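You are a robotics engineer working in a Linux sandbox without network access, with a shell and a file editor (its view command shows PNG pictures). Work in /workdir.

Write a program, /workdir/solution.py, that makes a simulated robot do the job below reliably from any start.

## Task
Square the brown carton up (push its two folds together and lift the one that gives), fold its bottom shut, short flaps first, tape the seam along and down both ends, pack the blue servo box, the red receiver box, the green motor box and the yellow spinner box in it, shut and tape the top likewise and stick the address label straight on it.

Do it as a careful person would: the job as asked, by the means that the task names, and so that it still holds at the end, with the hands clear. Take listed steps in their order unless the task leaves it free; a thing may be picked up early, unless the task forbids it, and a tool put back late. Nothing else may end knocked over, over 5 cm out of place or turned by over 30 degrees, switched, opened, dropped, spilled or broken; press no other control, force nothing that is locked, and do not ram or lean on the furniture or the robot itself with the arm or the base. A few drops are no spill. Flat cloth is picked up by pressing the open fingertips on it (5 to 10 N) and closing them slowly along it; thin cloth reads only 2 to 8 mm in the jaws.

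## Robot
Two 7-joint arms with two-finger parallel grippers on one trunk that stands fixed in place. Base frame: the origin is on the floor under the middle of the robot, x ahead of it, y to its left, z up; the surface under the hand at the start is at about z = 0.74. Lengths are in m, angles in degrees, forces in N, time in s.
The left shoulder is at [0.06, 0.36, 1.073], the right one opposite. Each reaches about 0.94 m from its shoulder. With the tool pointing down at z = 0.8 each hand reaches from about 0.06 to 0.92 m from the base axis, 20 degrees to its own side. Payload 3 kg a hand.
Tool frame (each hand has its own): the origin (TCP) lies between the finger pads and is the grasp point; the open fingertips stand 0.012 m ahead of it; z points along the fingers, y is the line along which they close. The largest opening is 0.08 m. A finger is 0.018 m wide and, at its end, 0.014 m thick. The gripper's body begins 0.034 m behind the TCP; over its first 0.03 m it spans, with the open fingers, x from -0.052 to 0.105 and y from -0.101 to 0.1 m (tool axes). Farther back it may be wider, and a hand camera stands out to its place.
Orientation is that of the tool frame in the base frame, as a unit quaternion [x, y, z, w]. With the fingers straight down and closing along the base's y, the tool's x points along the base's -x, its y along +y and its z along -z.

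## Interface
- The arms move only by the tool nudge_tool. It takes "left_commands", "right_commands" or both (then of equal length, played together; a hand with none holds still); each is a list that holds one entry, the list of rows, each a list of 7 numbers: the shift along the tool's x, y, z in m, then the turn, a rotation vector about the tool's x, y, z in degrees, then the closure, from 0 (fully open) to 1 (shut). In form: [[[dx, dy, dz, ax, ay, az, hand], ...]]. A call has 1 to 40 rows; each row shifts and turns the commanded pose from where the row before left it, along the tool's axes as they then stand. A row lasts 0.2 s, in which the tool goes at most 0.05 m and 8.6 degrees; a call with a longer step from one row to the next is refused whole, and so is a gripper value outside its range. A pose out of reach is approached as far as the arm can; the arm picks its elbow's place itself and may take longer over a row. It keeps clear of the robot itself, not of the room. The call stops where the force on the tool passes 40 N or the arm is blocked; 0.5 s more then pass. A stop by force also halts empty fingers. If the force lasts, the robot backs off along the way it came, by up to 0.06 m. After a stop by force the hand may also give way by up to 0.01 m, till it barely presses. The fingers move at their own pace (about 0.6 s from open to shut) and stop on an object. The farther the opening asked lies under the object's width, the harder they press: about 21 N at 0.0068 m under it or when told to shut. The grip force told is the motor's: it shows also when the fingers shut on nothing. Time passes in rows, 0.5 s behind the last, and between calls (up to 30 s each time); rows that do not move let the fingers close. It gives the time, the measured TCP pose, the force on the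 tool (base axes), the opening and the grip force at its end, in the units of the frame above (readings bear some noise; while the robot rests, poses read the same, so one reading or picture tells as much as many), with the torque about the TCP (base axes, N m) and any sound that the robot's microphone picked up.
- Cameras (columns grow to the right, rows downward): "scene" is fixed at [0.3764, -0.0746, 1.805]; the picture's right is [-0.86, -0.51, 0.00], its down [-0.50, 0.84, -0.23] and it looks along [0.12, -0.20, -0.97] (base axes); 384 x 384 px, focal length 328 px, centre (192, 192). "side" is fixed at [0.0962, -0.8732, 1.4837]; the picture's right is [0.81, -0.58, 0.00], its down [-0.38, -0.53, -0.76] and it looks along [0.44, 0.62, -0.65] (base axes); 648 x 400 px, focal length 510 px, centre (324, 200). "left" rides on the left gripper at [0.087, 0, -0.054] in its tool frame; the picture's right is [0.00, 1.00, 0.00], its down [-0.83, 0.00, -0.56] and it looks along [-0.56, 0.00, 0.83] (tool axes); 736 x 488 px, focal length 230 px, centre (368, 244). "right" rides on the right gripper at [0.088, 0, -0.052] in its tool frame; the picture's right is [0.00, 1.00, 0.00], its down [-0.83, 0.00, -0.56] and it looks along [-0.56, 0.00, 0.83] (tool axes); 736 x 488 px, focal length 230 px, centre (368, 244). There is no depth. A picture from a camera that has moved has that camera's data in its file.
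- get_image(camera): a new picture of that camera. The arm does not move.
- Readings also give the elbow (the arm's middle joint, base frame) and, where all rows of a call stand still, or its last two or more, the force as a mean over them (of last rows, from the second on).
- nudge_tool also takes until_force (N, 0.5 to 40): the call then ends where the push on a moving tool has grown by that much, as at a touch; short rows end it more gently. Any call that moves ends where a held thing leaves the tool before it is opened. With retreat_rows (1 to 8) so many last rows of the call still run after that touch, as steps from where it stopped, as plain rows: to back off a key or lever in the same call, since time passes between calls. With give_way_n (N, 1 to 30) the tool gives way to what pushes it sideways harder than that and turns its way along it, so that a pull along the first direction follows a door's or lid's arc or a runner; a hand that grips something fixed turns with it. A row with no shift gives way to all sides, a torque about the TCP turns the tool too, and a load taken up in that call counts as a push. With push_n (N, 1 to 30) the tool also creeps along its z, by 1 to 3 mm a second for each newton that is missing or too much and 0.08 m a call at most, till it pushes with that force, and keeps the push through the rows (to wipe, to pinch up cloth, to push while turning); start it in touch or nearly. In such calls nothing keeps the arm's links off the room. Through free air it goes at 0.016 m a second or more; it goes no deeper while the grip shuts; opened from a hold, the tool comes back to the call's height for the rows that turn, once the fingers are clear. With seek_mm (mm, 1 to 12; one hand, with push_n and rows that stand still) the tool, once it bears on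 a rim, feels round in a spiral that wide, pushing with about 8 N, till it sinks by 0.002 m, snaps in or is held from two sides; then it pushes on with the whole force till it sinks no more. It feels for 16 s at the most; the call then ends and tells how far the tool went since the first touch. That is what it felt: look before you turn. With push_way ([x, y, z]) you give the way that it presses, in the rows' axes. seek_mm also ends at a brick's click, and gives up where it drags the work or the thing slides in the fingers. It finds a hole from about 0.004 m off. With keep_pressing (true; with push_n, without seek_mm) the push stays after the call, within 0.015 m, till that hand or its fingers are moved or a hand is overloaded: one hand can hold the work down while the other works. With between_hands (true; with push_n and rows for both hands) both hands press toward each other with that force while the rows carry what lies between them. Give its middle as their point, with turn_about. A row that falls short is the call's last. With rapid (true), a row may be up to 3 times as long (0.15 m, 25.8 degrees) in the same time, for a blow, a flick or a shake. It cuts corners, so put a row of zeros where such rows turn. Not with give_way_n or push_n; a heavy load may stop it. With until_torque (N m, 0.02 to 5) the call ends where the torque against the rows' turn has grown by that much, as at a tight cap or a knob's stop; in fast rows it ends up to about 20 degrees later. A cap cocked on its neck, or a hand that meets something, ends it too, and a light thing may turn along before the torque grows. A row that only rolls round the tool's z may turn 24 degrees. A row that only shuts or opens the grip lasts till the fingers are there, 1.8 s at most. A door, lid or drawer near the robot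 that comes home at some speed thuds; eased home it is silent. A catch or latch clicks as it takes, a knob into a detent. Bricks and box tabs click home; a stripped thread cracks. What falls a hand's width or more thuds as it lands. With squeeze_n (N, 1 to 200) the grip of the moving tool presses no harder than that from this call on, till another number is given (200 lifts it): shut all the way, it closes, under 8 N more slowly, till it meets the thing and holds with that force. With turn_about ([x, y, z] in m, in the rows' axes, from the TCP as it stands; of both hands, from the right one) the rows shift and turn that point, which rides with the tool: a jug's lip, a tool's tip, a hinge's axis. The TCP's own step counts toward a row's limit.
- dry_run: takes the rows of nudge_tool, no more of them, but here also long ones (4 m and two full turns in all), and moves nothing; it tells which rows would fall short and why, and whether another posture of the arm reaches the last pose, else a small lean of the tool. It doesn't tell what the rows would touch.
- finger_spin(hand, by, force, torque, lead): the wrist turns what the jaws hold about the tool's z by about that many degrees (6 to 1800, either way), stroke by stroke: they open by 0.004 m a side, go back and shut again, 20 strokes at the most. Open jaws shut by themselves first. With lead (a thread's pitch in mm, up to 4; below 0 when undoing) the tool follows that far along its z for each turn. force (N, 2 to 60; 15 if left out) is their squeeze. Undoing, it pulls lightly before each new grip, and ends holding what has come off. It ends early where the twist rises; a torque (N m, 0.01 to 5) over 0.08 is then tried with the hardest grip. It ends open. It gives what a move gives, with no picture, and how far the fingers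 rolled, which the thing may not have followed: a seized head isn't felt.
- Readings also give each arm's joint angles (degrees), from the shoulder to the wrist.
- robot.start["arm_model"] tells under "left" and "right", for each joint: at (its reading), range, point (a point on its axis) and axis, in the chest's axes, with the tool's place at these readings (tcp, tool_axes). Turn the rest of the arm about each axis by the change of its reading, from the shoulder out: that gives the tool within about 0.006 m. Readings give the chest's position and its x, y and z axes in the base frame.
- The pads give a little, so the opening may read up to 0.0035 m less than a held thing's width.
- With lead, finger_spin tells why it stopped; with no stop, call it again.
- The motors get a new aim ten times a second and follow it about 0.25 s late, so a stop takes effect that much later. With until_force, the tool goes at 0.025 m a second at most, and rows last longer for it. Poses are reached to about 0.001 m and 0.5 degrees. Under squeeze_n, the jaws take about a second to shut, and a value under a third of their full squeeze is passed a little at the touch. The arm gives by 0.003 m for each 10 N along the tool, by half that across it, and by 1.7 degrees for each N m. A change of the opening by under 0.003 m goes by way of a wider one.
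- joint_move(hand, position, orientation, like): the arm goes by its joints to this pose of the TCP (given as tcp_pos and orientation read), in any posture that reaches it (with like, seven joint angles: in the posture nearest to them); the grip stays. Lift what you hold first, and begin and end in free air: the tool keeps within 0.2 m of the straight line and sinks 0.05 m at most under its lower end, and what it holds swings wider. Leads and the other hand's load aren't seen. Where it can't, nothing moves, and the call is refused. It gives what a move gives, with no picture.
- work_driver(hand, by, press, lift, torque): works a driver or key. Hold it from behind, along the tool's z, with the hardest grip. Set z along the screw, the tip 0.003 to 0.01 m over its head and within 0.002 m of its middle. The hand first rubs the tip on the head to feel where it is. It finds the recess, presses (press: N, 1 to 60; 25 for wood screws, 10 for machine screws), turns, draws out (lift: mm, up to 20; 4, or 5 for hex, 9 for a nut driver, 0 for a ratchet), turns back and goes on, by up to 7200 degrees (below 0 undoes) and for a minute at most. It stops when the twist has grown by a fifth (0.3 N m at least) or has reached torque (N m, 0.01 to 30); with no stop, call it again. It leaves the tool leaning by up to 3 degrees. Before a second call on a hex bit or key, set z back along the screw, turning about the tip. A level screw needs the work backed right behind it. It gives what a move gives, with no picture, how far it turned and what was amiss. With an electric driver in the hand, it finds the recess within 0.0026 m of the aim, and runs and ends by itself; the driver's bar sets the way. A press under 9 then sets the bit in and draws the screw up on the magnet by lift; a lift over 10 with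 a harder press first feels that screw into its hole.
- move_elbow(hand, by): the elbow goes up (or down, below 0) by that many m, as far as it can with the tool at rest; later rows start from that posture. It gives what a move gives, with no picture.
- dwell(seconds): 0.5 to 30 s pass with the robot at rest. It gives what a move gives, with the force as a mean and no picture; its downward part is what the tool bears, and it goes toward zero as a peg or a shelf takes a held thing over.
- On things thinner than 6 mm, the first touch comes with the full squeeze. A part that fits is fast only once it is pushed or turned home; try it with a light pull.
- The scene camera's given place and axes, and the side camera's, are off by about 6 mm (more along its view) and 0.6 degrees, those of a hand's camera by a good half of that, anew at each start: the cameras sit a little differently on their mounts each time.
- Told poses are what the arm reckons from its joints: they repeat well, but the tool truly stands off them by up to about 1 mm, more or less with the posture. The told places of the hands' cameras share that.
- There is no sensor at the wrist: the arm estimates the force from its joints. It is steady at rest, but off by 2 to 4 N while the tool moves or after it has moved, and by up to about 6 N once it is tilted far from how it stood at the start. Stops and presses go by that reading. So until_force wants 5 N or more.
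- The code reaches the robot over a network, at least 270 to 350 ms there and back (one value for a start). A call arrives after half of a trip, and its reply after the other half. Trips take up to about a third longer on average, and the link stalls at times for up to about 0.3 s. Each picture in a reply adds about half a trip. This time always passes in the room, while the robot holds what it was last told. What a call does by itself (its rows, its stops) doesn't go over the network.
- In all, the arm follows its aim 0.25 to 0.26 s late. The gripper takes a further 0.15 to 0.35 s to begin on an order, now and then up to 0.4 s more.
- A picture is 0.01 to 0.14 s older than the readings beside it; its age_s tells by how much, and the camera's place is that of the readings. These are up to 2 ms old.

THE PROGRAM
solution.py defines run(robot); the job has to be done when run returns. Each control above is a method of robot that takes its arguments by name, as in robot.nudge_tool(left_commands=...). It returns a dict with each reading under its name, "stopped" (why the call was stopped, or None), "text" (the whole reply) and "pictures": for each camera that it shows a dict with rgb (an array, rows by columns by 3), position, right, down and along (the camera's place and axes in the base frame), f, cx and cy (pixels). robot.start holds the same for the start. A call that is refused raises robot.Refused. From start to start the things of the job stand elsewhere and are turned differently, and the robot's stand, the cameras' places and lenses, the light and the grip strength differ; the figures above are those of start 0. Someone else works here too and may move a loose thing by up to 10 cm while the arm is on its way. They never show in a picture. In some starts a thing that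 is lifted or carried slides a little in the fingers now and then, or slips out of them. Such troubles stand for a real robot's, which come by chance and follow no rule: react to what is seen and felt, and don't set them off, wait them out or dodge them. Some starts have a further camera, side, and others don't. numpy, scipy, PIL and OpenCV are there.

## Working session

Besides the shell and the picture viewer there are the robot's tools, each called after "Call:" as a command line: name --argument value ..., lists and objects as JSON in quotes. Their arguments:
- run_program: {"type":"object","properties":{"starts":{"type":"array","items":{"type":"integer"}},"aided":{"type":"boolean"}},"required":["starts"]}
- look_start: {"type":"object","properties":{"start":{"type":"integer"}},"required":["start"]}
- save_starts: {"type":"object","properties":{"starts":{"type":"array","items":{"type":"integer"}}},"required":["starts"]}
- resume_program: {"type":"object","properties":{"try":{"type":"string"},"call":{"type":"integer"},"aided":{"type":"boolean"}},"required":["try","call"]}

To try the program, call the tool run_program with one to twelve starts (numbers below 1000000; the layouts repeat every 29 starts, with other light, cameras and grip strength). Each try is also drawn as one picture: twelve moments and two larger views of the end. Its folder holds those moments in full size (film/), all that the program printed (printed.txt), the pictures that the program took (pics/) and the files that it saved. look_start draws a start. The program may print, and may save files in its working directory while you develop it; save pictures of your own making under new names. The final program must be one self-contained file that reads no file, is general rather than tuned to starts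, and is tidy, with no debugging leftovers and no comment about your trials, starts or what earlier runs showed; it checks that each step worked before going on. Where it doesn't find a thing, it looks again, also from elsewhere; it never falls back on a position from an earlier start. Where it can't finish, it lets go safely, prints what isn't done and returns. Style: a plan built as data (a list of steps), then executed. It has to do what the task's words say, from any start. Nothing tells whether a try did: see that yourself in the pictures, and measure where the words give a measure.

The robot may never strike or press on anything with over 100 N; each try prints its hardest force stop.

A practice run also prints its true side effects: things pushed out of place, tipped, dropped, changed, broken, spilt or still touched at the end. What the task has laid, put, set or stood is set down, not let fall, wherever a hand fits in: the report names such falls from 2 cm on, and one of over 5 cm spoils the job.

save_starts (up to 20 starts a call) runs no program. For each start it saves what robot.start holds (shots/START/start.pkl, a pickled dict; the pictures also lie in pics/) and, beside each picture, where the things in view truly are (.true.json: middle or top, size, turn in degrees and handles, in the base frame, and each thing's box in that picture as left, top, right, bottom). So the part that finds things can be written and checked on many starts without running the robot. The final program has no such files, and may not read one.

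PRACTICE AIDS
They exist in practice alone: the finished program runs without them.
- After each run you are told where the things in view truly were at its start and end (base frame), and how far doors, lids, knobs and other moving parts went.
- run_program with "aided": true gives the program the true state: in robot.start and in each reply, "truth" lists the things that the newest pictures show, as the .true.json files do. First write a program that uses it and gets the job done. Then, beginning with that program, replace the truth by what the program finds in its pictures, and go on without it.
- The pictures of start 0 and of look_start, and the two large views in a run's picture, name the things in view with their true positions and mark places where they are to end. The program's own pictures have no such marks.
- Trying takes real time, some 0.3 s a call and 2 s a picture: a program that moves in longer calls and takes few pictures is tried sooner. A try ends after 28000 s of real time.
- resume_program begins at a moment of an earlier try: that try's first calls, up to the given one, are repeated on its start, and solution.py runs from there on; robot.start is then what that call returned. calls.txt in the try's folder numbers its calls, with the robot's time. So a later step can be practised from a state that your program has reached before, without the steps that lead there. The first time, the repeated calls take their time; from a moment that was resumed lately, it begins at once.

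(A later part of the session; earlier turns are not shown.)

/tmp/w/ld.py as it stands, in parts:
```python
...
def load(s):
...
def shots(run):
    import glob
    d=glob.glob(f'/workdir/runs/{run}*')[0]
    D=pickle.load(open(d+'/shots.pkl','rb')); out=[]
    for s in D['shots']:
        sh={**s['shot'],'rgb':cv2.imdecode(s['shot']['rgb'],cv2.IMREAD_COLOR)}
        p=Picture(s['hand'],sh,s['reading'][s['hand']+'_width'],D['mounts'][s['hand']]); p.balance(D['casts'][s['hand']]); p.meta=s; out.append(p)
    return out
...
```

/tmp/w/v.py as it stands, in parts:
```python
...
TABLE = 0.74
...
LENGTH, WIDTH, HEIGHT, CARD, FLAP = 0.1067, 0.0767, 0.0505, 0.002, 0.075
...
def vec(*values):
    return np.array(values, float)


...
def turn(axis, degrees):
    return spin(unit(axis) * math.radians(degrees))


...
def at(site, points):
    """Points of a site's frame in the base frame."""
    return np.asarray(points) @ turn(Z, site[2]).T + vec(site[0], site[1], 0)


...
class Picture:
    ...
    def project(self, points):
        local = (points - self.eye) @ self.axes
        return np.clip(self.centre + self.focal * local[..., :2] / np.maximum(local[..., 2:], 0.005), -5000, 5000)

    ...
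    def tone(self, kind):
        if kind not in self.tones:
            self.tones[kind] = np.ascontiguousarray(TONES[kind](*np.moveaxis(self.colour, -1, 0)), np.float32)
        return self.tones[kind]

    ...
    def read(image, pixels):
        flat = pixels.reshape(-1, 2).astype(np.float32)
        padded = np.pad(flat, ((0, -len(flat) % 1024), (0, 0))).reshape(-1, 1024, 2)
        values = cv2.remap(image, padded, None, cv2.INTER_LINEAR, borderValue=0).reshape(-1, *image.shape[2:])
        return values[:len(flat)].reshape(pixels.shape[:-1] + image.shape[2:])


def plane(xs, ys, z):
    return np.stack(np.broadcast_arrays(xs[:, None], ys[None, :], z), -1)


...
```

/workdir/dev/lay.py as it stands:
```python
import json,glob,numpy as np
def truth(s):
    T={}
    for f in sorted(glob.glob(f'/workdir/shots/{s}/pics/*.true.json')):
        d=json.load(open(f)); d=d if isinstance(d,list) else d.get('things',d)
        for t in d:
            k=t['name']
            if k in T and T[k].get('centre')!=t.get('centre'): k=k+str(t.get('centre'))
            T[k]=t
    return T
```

View /tmp/w/o.png

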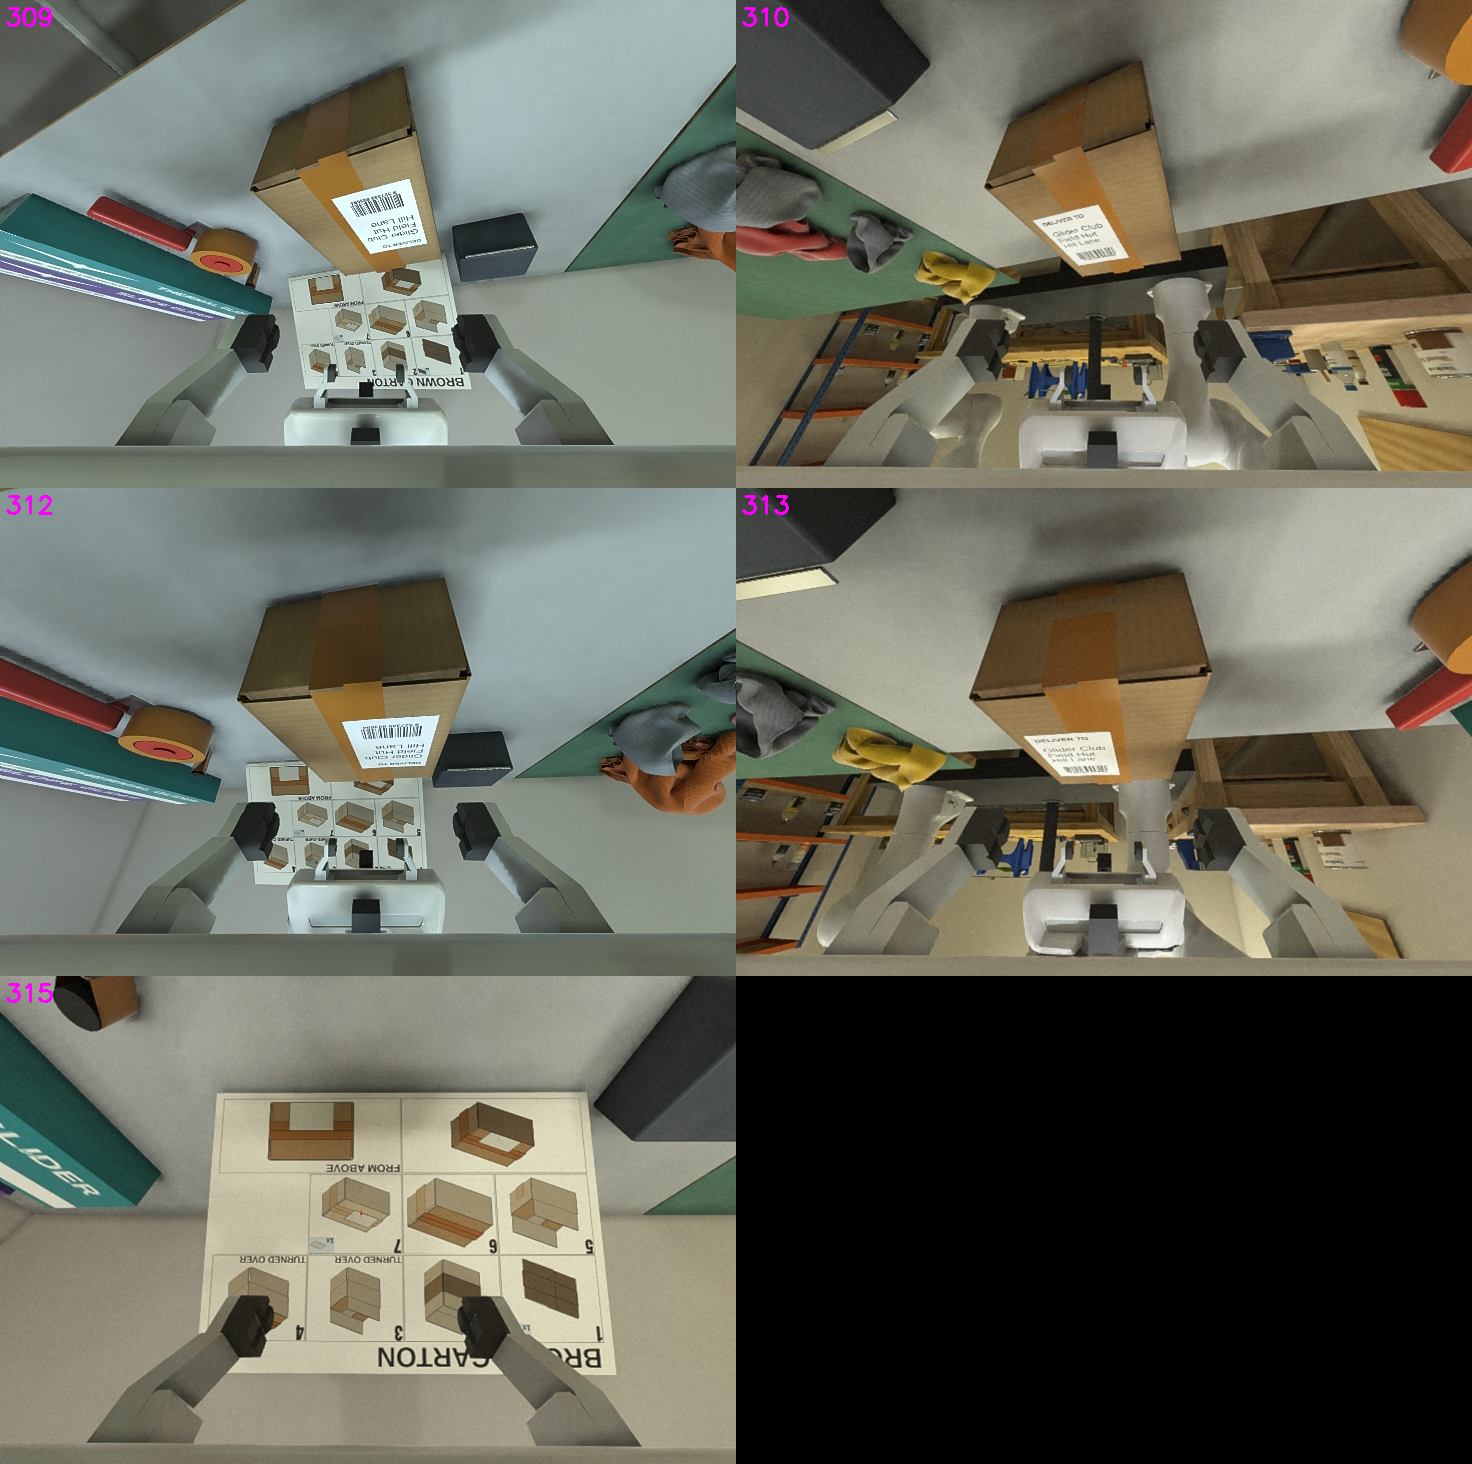

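```bash
cd /tmp/w; python3 - <<'EOF'
from ld import *
P=shots('053_start10')+shots('055_start10')
S=pickle.load(open('/workdir/runs/053_start10/state4.pkl','rb')); lx=S['bench']['leaflet']
sheet = plane(np.arange(0.30,0.0,-0.0004), np.arange(-0.24,-0.66,-0.0004), 0.0) @ turn(Y, -60).T + Z * TABLE + X*lx
ims=[]
for p in P:
    if p.meta['n'] in (315,116):
        ims.append(p.read(p.rgb,p.project(sheet)).astype(np.uint8)[...,::-1])
p=[p for p in P if p.meta['n']==313][0]; q=[p for p in P if p.meta['n']==312][0]
a=cv2.resize(p.rgb[60:300,200:520].astype(np.uint8)[::-1,::-1,::-1],(500,375),interpolation=cv2.INTER_CUBIC)
b=cv2.resize(q.rgb[60:300,200:520].astype(np.uint8)[::-1,::-1,::-1],(500,375),interpolation=cv2.INTER_CUBIC)
cv2.imwrite('o.png',np.hstack([ims[-1][:750],np.vstack([a,b])]))
EOF
```

```text
(no output)
```

View /tmp/w/o.png

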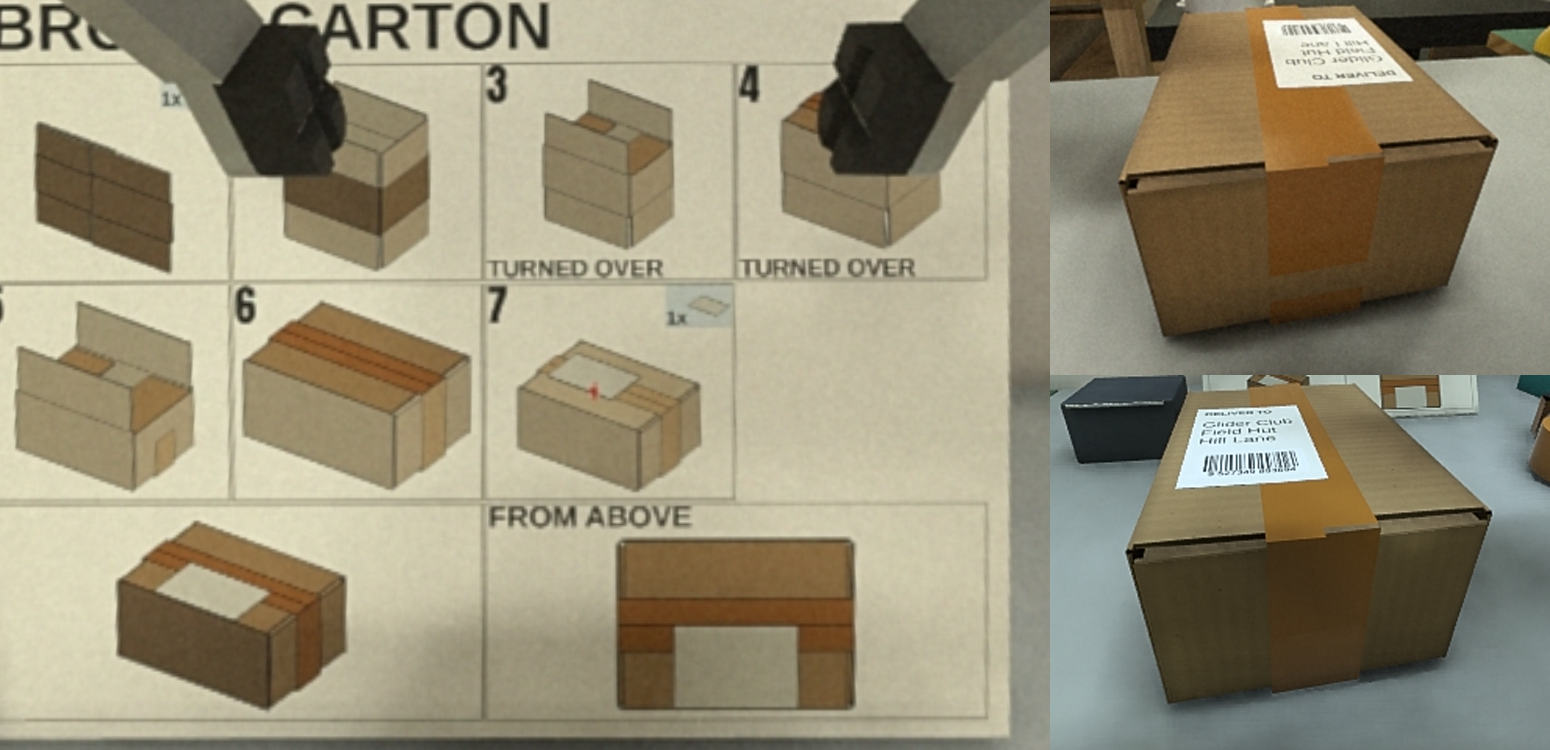

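```bash
cd /tmp/w; python3 - <<'EOF'
from ld import *
P=shots('055_start10'); site=vec(0.544,-0.308,0)
ims=[]
for n,end in ((313,1),(310,1),(312,-1),(309,-1)):
    p=[p for p in P if p.meta['n']==n][0]
    zs=np.arange(0.855,0.73,-0.0004); ys=np.arange(-0.05,0.05,0.0004)
    pts=at(site,np.stack(np.broadcast_arrays(end*(LENGTH+CARD),ys[None,:],zs[:,None]),-1))
    im=np.clip(p.read(p.rgb,p.project(pts))*1.6,0,255).astype(np.uint8)[...,::-1].copy()
    for k in range(0,11): cv2.line(im,(0,int((0.855-0.74-k*0.01)/0.0004)),(15,int((0.855-0.74-k*0.01)/0.0004)),(255,255,255))
    t=cv2.cvtColor((p.read(p.tone('tape'),p.project(pts))*255).astype(np.uint8),cv2.COLOR_GRAY2BGR)
    ims.append(np.vstack([im,t]))
cv2.imwrite('o.png',np.hstack(ims))
EOF
```

```text
(no output)
```

View /tmp/w/o.png

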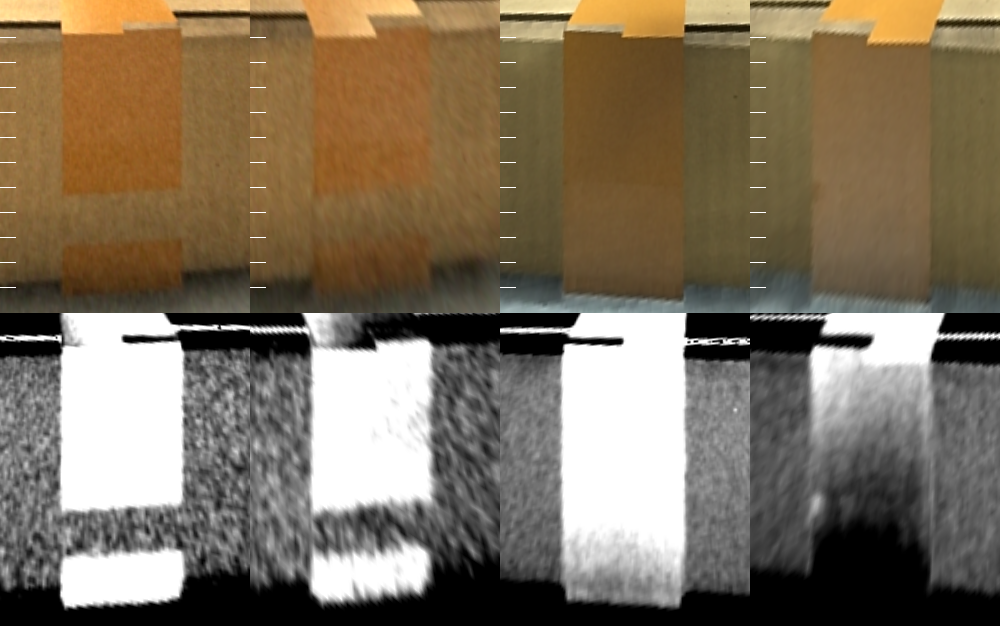

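```bash
cd /workdir; for d in $(grep -l "0.7525,122" runs/*/solution.py); do echo $d; cut -c1-150 $(dirname $d)/printed.txt | grep -v "^   T" | head -30; done; for r in 023 024 025; do echo "== $r"; sed -n '/^def run/,$p' runs/${r}_start10/solution.py | grep "g(\[" | cut -c1-160;  cut -c1-130 runs/${r}_start10/printed.txt | grep "^\[" | head -24; done; ls runs/01[0-6]*/pics
```

```text
runs/014_start10/solution.py
[1] t29 |L 450,150,999 e-0,0,-1 F0,-1,-1 w0.0
[2](70) t31 |R 547,-235,978 e0,0,-0 F2,0,-2 w21.9
[3](70) t33 |R 548,-233,949 e1,2,6 F-0,1,20 w21.9
[4](70) t41 |R 465,-234,948 e3,1,5 F4,0,13 w22.0
[5](70) t44 |R 464,-234,988 e2,1,-0 F1,0,-3 w21.9
[7](35) t47 |R 447,-475,929 e2,1,1 F0,1,-3 w21.9
[8](35) t50 |R 447,-475,894 e2,1,2 F1,1,3 w21.9
[9](35) t58 |R 362,-475,895 e1,1,3 F1,1,4 w21.9
[10](35) t62 |R 362,-475,940 e2,1,1 F1,0,-3 w21.9
[12](122) t66 |R 708,-375,936 e1,1,0 F-0,0,-2 w21.9
[13](122) t68 |R 710,-376,899 e3,-0,2 F2,-0,7 w21.9
[14](122) t75 |R 624,-376,898 e2,-0,2 F2,0,5 w22.0
[15](122) t79 |R 624,-376,946 e2,-0,1 F2,1,-4 w21.9
[17](90) t81 |R 635,-495,1088 e2,1,1 F-0,1,-1 w21.9
== 023
    g([(-H-0.05,0.06,95),(-H-0.03,-0.055,95)],step=0.03,deg=5); joints(b)
    g([(-H-r-0.004,-0.055,95),(-H-r+0.002,-0.055,95)],step=0.003); pics()
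    g([(-H-r+0.002,0,95)],step=0.006); pics()
    g([(-H-e*math.cos(a),e*math.sin(a),95) for a in np.radians([22,45,67,90])]+[(-H+0.07,e-0.001,90)],step=0.006); pics()
[1] t271 |R 756,-299,1048 e0,-1,1 F2,-0,-2 w21.9
[1] t271 |L 506,-296,934 e-0,-0,0 F-1,-2,7 w44.1
[2] t273 |R 736,-299,1048 e1,-0,1 F4,1,-2 w21.9
[2] t273 |L 505,-296,934 e-0,-0,0 F-1,-1,7 w44.1
[6] t278 |R 735,-300,1103 e-1,-0,1 F2,1,-1 w21.9
[6] t278 |L 505,-296,934 e-0,-0,0 F-1,-1,8 w44.1
[10] t284 |R 639,-302,1118 e-0,0,3 F4,-0,7 w21.9 SND heard: rip, rip, rip
[10] t284 |L 505,-296,934 e-0,-0,-0 F-2,0,6 w44.3 SND heard: rip, rip, rip
== 024
    g([(-H-0.05,0.06,95),(-H-0.03,-0.055,95)],step=0.03,deg=5)
    g([(-H-r-0.004,-0.055,95),(-H-r+0.006,-0.055,95)],step=0.003)
    g([(-H-r+0.006,-0.025,95)],step=0.006)
    g([(-H-r+0.006,0,95)],step=0.006)
    g([(-H-e*math.cos(a),e*math.sin(a),95) for a in np.radians([22,45,67,90])]+[(-H+0.07,e,90)],step=0.006)
    g([(0,e,70),(H-0.02,e-0.002,40),(H,e-0.002,35)],step=0.008,deg=3)
    g([(H+e*math.cos(a),e*math.sin(a),35) for a in np.radians([67,45,22,0])]+[(H+e,-0.03,35)],step=0.006)
    g([(H+e,-0.06,35)],step=0.006); b.look('side'); joints(b)
    g([(H+e,-0.06,45)],deg=2)
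    g([(H+e,-0.06,55)],deg=2)
    g([(H+e+0.004,-0.06,62)],deg=2); b.look('side')
    g([(H+e+0.06,-0.06,62)],step=0.006); b.look('side')
    g([(H+e+0.06,0.05,62)],step=0.02)
[1] t271 |R 756,-299,1048 e0,-1,1 F2,-0,-2 w21.9
[2] t274 |R 732,-300,1049 e1,-0,2 F6,0,-3 w21.9
[3] t275 |R 732,-300,1078 e1,-1,1 F5,1,-2 w21.9
[4] t277 |R 732,-300,1104 e0,-1,2 F4,1,-1 w21.9
[5] t282 |R 640,-303,1118 e1,-0,3 F4,1,8 w21.9 SND heard: rip, rip
[6] t284 |L 505,-296,950 e-1,-0,-4 F-3,-2,-2 w0.0
[7] t287 |L 565,-241,938 e-0,1,-4 F-6,-2,-1 w0.0
[8] t289 |L 565,-242,933 e-1,0,5 F-7,-2,16 w0.0
[9] t294 |R 482,-308,1106 e1,0,4 F2,1,11 w22.2 SND heard: rip, rip, rip
[10] t299 |R 326,-313,1061 e0,0,1 F2,1,3 w22.2 SND heard: rip, rip, rip
[11] t302 |R 318,-313,1026 e0,1,3 F0,1,9 w26.2
[12] t304 |R 318,-313,996 e-0,0,3 F0,1,12 w30.8 SND heard: rip
[14] t306 |R 344,-312,1018 e0,1,3 F-2,1,12 w32.1 SND heard: rip
[15] t308 |R 373,-311,1036 e0,1,5 F-1,0,15 w33.8 SND heard: rip
[16] t310 |R 391,-311,1046 e1,0,7 F-2,-1,21 w35.0 SND heard: rip
[18] t313 |R 336,-313,1045 e2,1,6 F4,0,16 w35.5 SND heard: rip, rip
[20] t316 |R 334,-313,1150 e0,0,1 F0,0,-3 w22.0 SND heard: rip, snap
[21] t318 |L 564,-221,955 e-1,0,-4 F-5,-4,-4 w0.0
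[22] t320 |L 675,-208,981 e-48,-3,-16 F-4,-2,1 w0.0
[24] t323 |L 419,-207,997 e-0,-1,0 F-4,-1,-2 w0.0
['brown carton', 'blue servo box', 'brown carton inside', 'red receiver box', 'green motor box', 'yellow spinner box', 'address la
== 025
    g([(-H-0.05,0.06,95),(-H-0.03,-0.055,95)],step=0.03,deg=5)
        g([(-H-r-0.01,-0.05,al)],step=0.02,deg=5)
        h=g([(-H-r-0.003,-0.05,al),(-H-r+d,-0.05,al)],step=0.003); rest(b,1.0,hands=['right'])
        h|=g([(-H-r+d,-0.008,al)],step=0.005); tell(b)
        g([(-H-r-0.01,-0.008,al)],step=0.005)
    g([(-H-r-0.03,0.05,al)],step=0.01)
    g([(-H-r-0.03,0.15,90)],step=0.02)
[1] t266 |L 507,-296,933 e1,0,3 F1,0,11 w0.0
[2] t273 |R 755,-299,1048 e-0,-0,1 F0,2,-1 w21.9
[3] t274 |R 747,-299,1053 e-0,-1,1 F2,1,-3 w21.9
[4] t276 |R 729,-300,1053 e0,-1,1 F3,1,-2 w21.9
[5] dwell t278 |R 729,-300,1053 e0,-0,1 F3,1,-3 w21.9
[6] t281 |R 729,-300,1094 e0,-0,0 F2,1,-4 w21.9
[7] t282 |R 747,-299,1095 e-1,-1,0 F-1,-0,-2 w21.9
[8] t284 |R 747,-299,1053 e-0,0,1 F2,0,-1 w21.9
[9] t287 |R 725,-300,1053 e1,-0,1 F4,-0,-2 w21.9
[10] dwell t288 |R 725,-300,1053 e1,-0,1 F4,-1,-2 w21.9
[11] t291 |R 725,-299,1095 e0,0,1 F5,1,-3 w21.9
[12] t293 |R 747,-299,1095 e-0,-0,1 F-0,1,-2 w21.9
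[13] t295 |R 807,-297,1025 e-0,-1,0 F2,0,-2 w21.9
[14] t297 |R 791,-297,1024 e-0,0,-0 F1,1,-1 w21.9
[15] dwell t299 |R 791,-297,1024 e-0,0,0 F1,0,-1 w21.9
[16] t301 |R 791,-297,1066 e-0,0,0 F0,1,-3 w21.9
[17] t303 |R 807,-296,1067 e-0,0,1 F1,0,-2 w21.9
[18] t305 |R 807,-296,1025 e-0,0,1 F2,0,-2 w21.9
[19] t307 |R 786,-298,1025 e0,-1,1 F5,1,-3 w21.9
[20] dwell t309 |R 786,-298,1025 e0,-1,1 F5,1,-3 w21.9
[21] t312 |R 785,-298,1066 e-0,-0,0 F5,0,-3 w21.9
[22] t313 |R 806,-297,1066 e-1,0,-0 F0,1,-2 w21.9
[23] t315 |R 839,-296,1000 e-5,-0,9 F0,0,-2 w21.9
[24] t318 |R 824,-296,992 e0,-0,1 F4,1,-3 w21.9
runs/011_start10/pics:
000_left.json
000_left.png
000_right.json
000_right.png
000_scene.json
000_scene.png
000_side.json
000_side.png
006_right.json
006_right.png
012_right.json
012_right.png
017_left.json
017_left.png
018_side.json
018_side.png

runs/012_start10/pics:
020_left.json
020_left.png
032_left.json
032_left.png
036_left.json
036_left.png
039_left.json
039_left.png
041_left.json
041_left.png
044_left.json
044_left.png
046_left.json
046_left.png
049_left.json
049_left.png

runs/013_start10/pics:
020_left.json
020_left.png
022_left.json
022_left.png
025_left.json
025_left.png
027_left.json
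027_left.png
030_left.json
030_left.png
032_left.json
032_left.png

runs/014_start10/pics:
026_side.json
026_side.png
034_side.json
034_side.png
042_side.json
042_side.png
045_side.json
045_side.png

runs/016_start10/pics:
026_side.json
026_side.png
031_side.json
031_side.png
034_side.json
034_side.png
039_side.json
039_side.png
042_side.json
042_side.png
047_side.json
047_side.png
050_side.json
050_side.png
```

```bash
cd /workdir; ls; wc -l src/*; cat src/p1*.py
```

```text
__pycache__
dev
pics
runs
shots
solution.py
src
start0
  293 src/p1_base.py
  332 src/p2_vision.py
  133 src/p3_poses.py
  159 src/p4_bench.py
  112 src/p5_eyes.py
  448 src/p6_job.py
   23 src/p7_run.py
 1500 total
"""Square a flat carton up, tape its bottom, pack it, tape its top and label it.

The hands' cameras find each thing by fitting its outline. Every motion is laid out in the
frame of the thing that it works on; the places of work are chosen for reach and clearance.
PLAN, at the end, lists the steps. Each step looks, acts and checks, and is tried again if
its check fails.
"""
import itertools
import math

import cv2
import numpy as np
from scipy.optimize import least_squares
from scipy.spatial import cKDTree
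from scipy.spatial.transform import Rotation

X, Y, Z = np.eye(3)
HANDS = ("left", "right")
SHOULDER = {"left": np.array([0.06, 0.36, 1.073]), "right": np.array([0.06, -0.36, 1.073])}
TABLE = 0.74

# The carton: half length and width to the walls' middles, and heights over its middle.
LENGTH, WIDTH, HEIGHT, CARD, FLAP = 0.1067, 0.0767, 0.0505, 0.002, 0.075
SHORT_HINGE = 0.047
ON_FLAPS, ON_BOTTOM = TABLE + HEIGHT + FLAP + 0.0005, TABLE + HEIGHT + 0.0015
FLOOR = TABLE + 0.007
TUBE = HEIGHT + FLAP

BOXES = {
    "blue": (0.045, 0.060, 0.028),
    "red": (0.042, 0.065, 0.024),
    "green": (0.048, 0.055, 0.040),
    "yellow": (0.040, 0.055, 0.036),
}

# The label and its feeder, about the label's middle, x pointing into the feeder.
LABEL, LABEL_Z = (0.114, 0.076), TABLE + 0.075
FEEDER = ((-0.026, -0.059, TABLE), (0.082, 0.059, TABLE + 0.072))

# The tape gun as it lies on its side, about its roller, x pointing away from the handle.
GUN_Z, ROLLER = TABLE + 0.029, 0.012
GUN_GRASP = np.array([-0.187, 0.033, 0.008])
GUN_ROLL, ROLL = np.array([-0.105, 0.06]), 0.0535
GUN_HANDLE = ((-0.2935, 0.0233, GUN_Z - 0.016), (-0.1655, 0.0432, GUN_Z + 0.015))


class Trouble(Exception):
    """A motion or a check failed."""


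def require(condition, complaint):
    if not condition:
        raise Trouble(complaint)


# ---------------------------------------------------------------- geometry
# A pose is (position, rotation matrix). A site is (x, y, yaw in degrees) on the table.

def vec(*values):
    return np.array(values, float)


def unit(v):
    return np.asarray(v, float) / np.linalg.norm(v)


def sin(degrees):
    return math.sin(math.radians(degrees))


def cos(degrees):
    return math.cos(math.radians(degrees))


def wrap(degrees, period=360):
    return (degrees + period / 2) % period - period / 2


def spin(rotation_vector):
    return cv2.Rodrigues(np.array(rotation_vector, float))[0]


def turn(axis, degrees):
    return spin(unit(axis) * math.radians(degrees))


def between(first, second):
    """The rotation vector from one orientation to another, in the first one's axes."""
    return Rotation.from_matrix(first.T @ second).as_rotvec()


def frame(z, x):
    z = unit(z)
    x = unit(x - z * np.dot(x, z))
    return np.column_stack([x, np.cross(z, x), z])


DOWN = frame(-Z, -X)


def lean(toward, degrees, camera_side):
    """Fingers down, but pointing so many degrees toward a level direction."""
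    return turn(np.cross(toward, Z), degrees) @ frame(-Z, camera_side)


def at(site, points):
    """Points of a site's frame in the base frame."""
    return np.asarray(points) @ turn(Z, site[2]).T + vec(site[0], site[1], 0)


def placed(site, poses):
    return [(at(site, p), turn(Z, site[2]) @ R) for p, R in poses]


def beside(site, x, y, yaw=0.0):
    return vec(*at(site, (x, y, 0))[:2], site[2] + yaw)


def moved(pose, shift):
    return pose[0] + shift, pose[1]


def ramp(start, end, pace):
    """Even steps from start to end, both included."""
    return np.linspace(start, end, max(1, math.ceil(abs(end - start) / pace)) + 1)


def swing_twist(hand, pose):
    """An orientation as a tilt and a turn about the vertical, on the side that the wrist can take."""
    p, R = pose
    axis = np.cross(-Z, R[:, 2])
    swing = axis * math.atan2(np.linalg.norm(axis), -R[2, 2]) / max(np.linalg.norm(axis), 1e-9)
    level = spin(-swing) @ R @ DOWN.T
    middle = wrist_middle(hand, pose)
    return swing, middle + wrap(math.degrees(math.atan2(level[1, 0], level[0, 0])) - middle)


def wrist_middle(hand, pose):
    x, y, _ = pose[0] - 0.21 * pose[1][:, 2] - SHOULDER[hand]
    return math.degrees(math.atan2(y, x)) + 45


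def blend(hand, first, last, count=10):
    (swing0, twist0), (swing1, twist1) = swing_twist(hand, first), swing_twist(hand, last)
    return [(first[0] + (last[0] - first[0]) * k,
             spin(swing0 + (swing1 - swing0) * k) @ turn(Z, twist0 + (twist1 - twist0) * k) @ DOWN)
            for k in np.linspace(0, 1, count + 1)]


def strain(hand, p, R):
    """By how much poses lie beyond the arm's easy reach, or too near its shoulder."""
    along = R[..., 2]
    wrist = p - 0.2104 * along - SHOULDER[hand]
    distance = np.linalg.norm(wrist, axis=-1)
    ahead = np.sum(wrist * along, axis=-1)
    stretch = np.hypot(ahead, np.sqrt(np.maximum(distance ** 2 - ahead ** 2, 0)) - 0.088)
    return np.maximum(stretch - 0.69, 0.28 - distance)


def within_reach(hand, pose):
    """The pose, drawn toward the shoulder as far as the arm needs."""
    back = unit((SHOULDER[hand] - pose[0] + 0.21 * pose[1][:, 2]) * (1, 1, 0))
    while 0 < strain(hand, *pose) > strain(hand, *moved(pose, back * 0.005)):
        pose = moved(pose, back * 0.005)
    return pose


# ---------------------------------------------------------------- clearance

def lattice(low, high, pitch=0.022):
    return np.array(list(itertools.product(*(ramp(a, b, pitch) for a, b in zip(low, high)))))


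def ring(radius, z, count=12):
    return np.array([(radius * cos(a), radius * sin(a), z) for a in np.arange(count) * 360 / count])


HAND_BODY = np.vstack([
    lattice((-0.017, -0.104, -0.1), (0.017, 0.104, -0.035), 0.035),
    lattice((-0.032, -0.06, -0.1), (0.032, 0.06, -0.035), 0.04),
    lattice((-0.055, -0.016, -0.083), (-0.032, 0.016, -0.047), 0.04),
    [(x, y, z) for x, z in ((0.098, -0.048), (0.113, -0.071), (0.09, -0.086), (0.07, -0.06)) for y in (-0.014, 0.014)],
    ring(0.045, -0.11), ring(0.07, -0.15), ring(0.055, -0.2), ring(0.055, -0.26),
])


def hand_points(pose, opening=0.0):
    fingers = [(x, side * (opening / 2 + out), z) for x in (-0.009, 0.009) for side in (-1, 1)
               for out, z in ((0, 0.012), (0.015, 0.012), (0.02, -0.012), (0.026, -0.034))]
    return np.vstack([HAND_BODY, fingers]) @ pose[1].T + pose[0]


class Solid:
    """A block that things keep clear of: its corners in the frame of a site, which may be tilted."""

    def __init__(self, site, low, high, tilt=0.0):
        self.origin, self.axes = vec(site[0], site[1], TABLE), turn(Z, site[2]) @ turn(Y, tilt)
        self.middle, self.half = (vec(*high) + low) / 2 - Z * TABLE, (vec(*high) - low) / 2

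    def distance(self, points):
        over = np.abs((points - self.origin) @ self.axes - self.middle) - self.half
        return np.linalg.norm(np.maximum(over, 0), axis=-1) + np.minimum(over.max(axis=-1), 0)


def clearance(points, solids):
    """The least distance of a cloud of points, or of each in a stack of clouds, from the solids."""
    return np.min([solid.distance(points).min(axis=-1) for solid in solids], axis=0)


# ---------------------------------------------------------------- the arms

class Arms:
    """Moves the hands through poses given in the base frame."""

    def __init__(self, robot):
        self.robot, self.reading = robot, robot.start
        self.opening = {hand: robot.start[hand + "_width"] for hand in HANDS}
        self.aim = {hand: self.pose(hand) for hand in HANDS}

    def pose(self, hand):
        return vec(*self.reading[hand + "_tcp_pos"]), Rotation.from_quat(self.reading[hand + "_orientation"]).as_matrix()

    def force(self, hand):
        return vec(*self.reading[hand + "_contact_force"])

    def width(self, hand):
        return self.reading[hand + "_width"]

    def wait(self, seconds):
        self.reading = self.robot.dwell(seconds=seconds)

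    def move(self, left=None, right=None, pace=0.04, degrees=8.0, **options):
        """Go through the poses, both hands in step. Tells whether a touch ended the move."""
        ways = {hand: [self.aim[hand], *way] for hand, way in zip(HANDS, (left, right)) if way}
        rows = {hand: [] for hand in ways}
        for legs in zip(*(zip(way, way[1:]) for way in ways.values())):
            turns = [between(a[1], b[1]) for a, b in legs]
            count = math.ceil(max(1, *(np.linalg.norm(b[0] - a[0]) / pace - 1e-6 for a, b in legs),
                                  *(math.degrees(np.linalg.norm(t)) / degrees - 1e-6 for t in turns)))
            for hand, (a, b), t in zip(ways, legs, turns):
                rows[hand] += [(a[0] + (b[0] - a[0]) * k, a[1] @ spin(t * k)) for k in np.arange(1, count + 1) / count]
        total = len(next(iter(rows.values())))
        size = math.ceil(total / math.ceil(total / 40))
        return any(self.play({hand: rows[hand][i:i + size] for hand in rows}, options) for i in range(0, total, size))

    def play(self, rows, options):
        commands = {}
        for hand, poses in rows.items():
            closure = float(np.clip(1 - self.opening[hand] / 0.08, 0, 1))
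            commands[hand + "_commands"] = [[
                [*map(float, a[1].T @ (b[0] - a[0])), *map(float, np.degrees(between(a[1], b[1]))), closure]
                for a, b in zip([self.aim[hand], *poses], poses)]]
        self.reading = self.robot.nudge_tool(**commands, **options)
        stop = self.reading["stopped"] or next((s for s in self.reading["text"].split("\n") if "out of reach" in s), None)
        if stop is None:
            self.aim.update({hand: poses[-1] for hand, poses in rows.items()})
            return False
        self.aim.update({hand: self.pose(hand) for hand in (HANDS if self.reading["stopped"] else rows)})
        require("until_force" in options and self.reading["stopped"], stop)
        return True

    def pair(self, site, pairs, **options):
        """Move both hands through (left, right) poses of a site's frame."""
        return self.move(*(placed(site, way) for way in zip(*pairs)), **options)

    def shift(self, hand, *shifts, **options):
        return self.move(**{hand: [moved(self.aim[hand], s) for s in shifts]}, **options)

    def grip(self, hand, opening):
        self.opening[hand] = opening
        self.move(**{hand: [self.aim[hand]]})
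        return self.width(hand)

    def travel(self, ceiling, left=None, right=None, **options):
        """Rise till the whole hand is over the ceiling, cross over, and sink to the pose."""
        ways = {}
        for hand, goal in zip(HANDS, (left, right)):
            if goal is not None:
                way = [moved(pose, Z * max(0.0, ceiling - hand_points(pose)[:, 2].min())) for pose in blend(hand, self.aim[hand], goal)]
                ways[hand] = way[:1] + [within_reach(hand, pose) for pose in way[1:-1]] + way[-1:] + [goal]
        self.move(**ways, **{"pace": 0.048, "degrees": 8.4, **options})

    def sweep(self, hand, goal, **options):
        """Go straight to the pose, but for a bow where the arm is too short."""
        (p, R), shares = self.aim[hand], np.arange(1, 10) / 10
        way = [within_reach(hand, (p + (goal[0] - p) * k, R @ spin(between(R, goal[1]) * k))) for k in shares]
        self.move(**{hand: way + [goal]}, **options)

    def settle(self):
        """With empty hands at rest: draw the sum of all the rows toward the measured poses."""
        for hand in HANDS:
            (p, R), (measured, axes) = self.aim[hand], self.pose(hand)
            self.aim[hand] = (p + measured) / 2, R @ spin(between(R, axes) / 2)
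```

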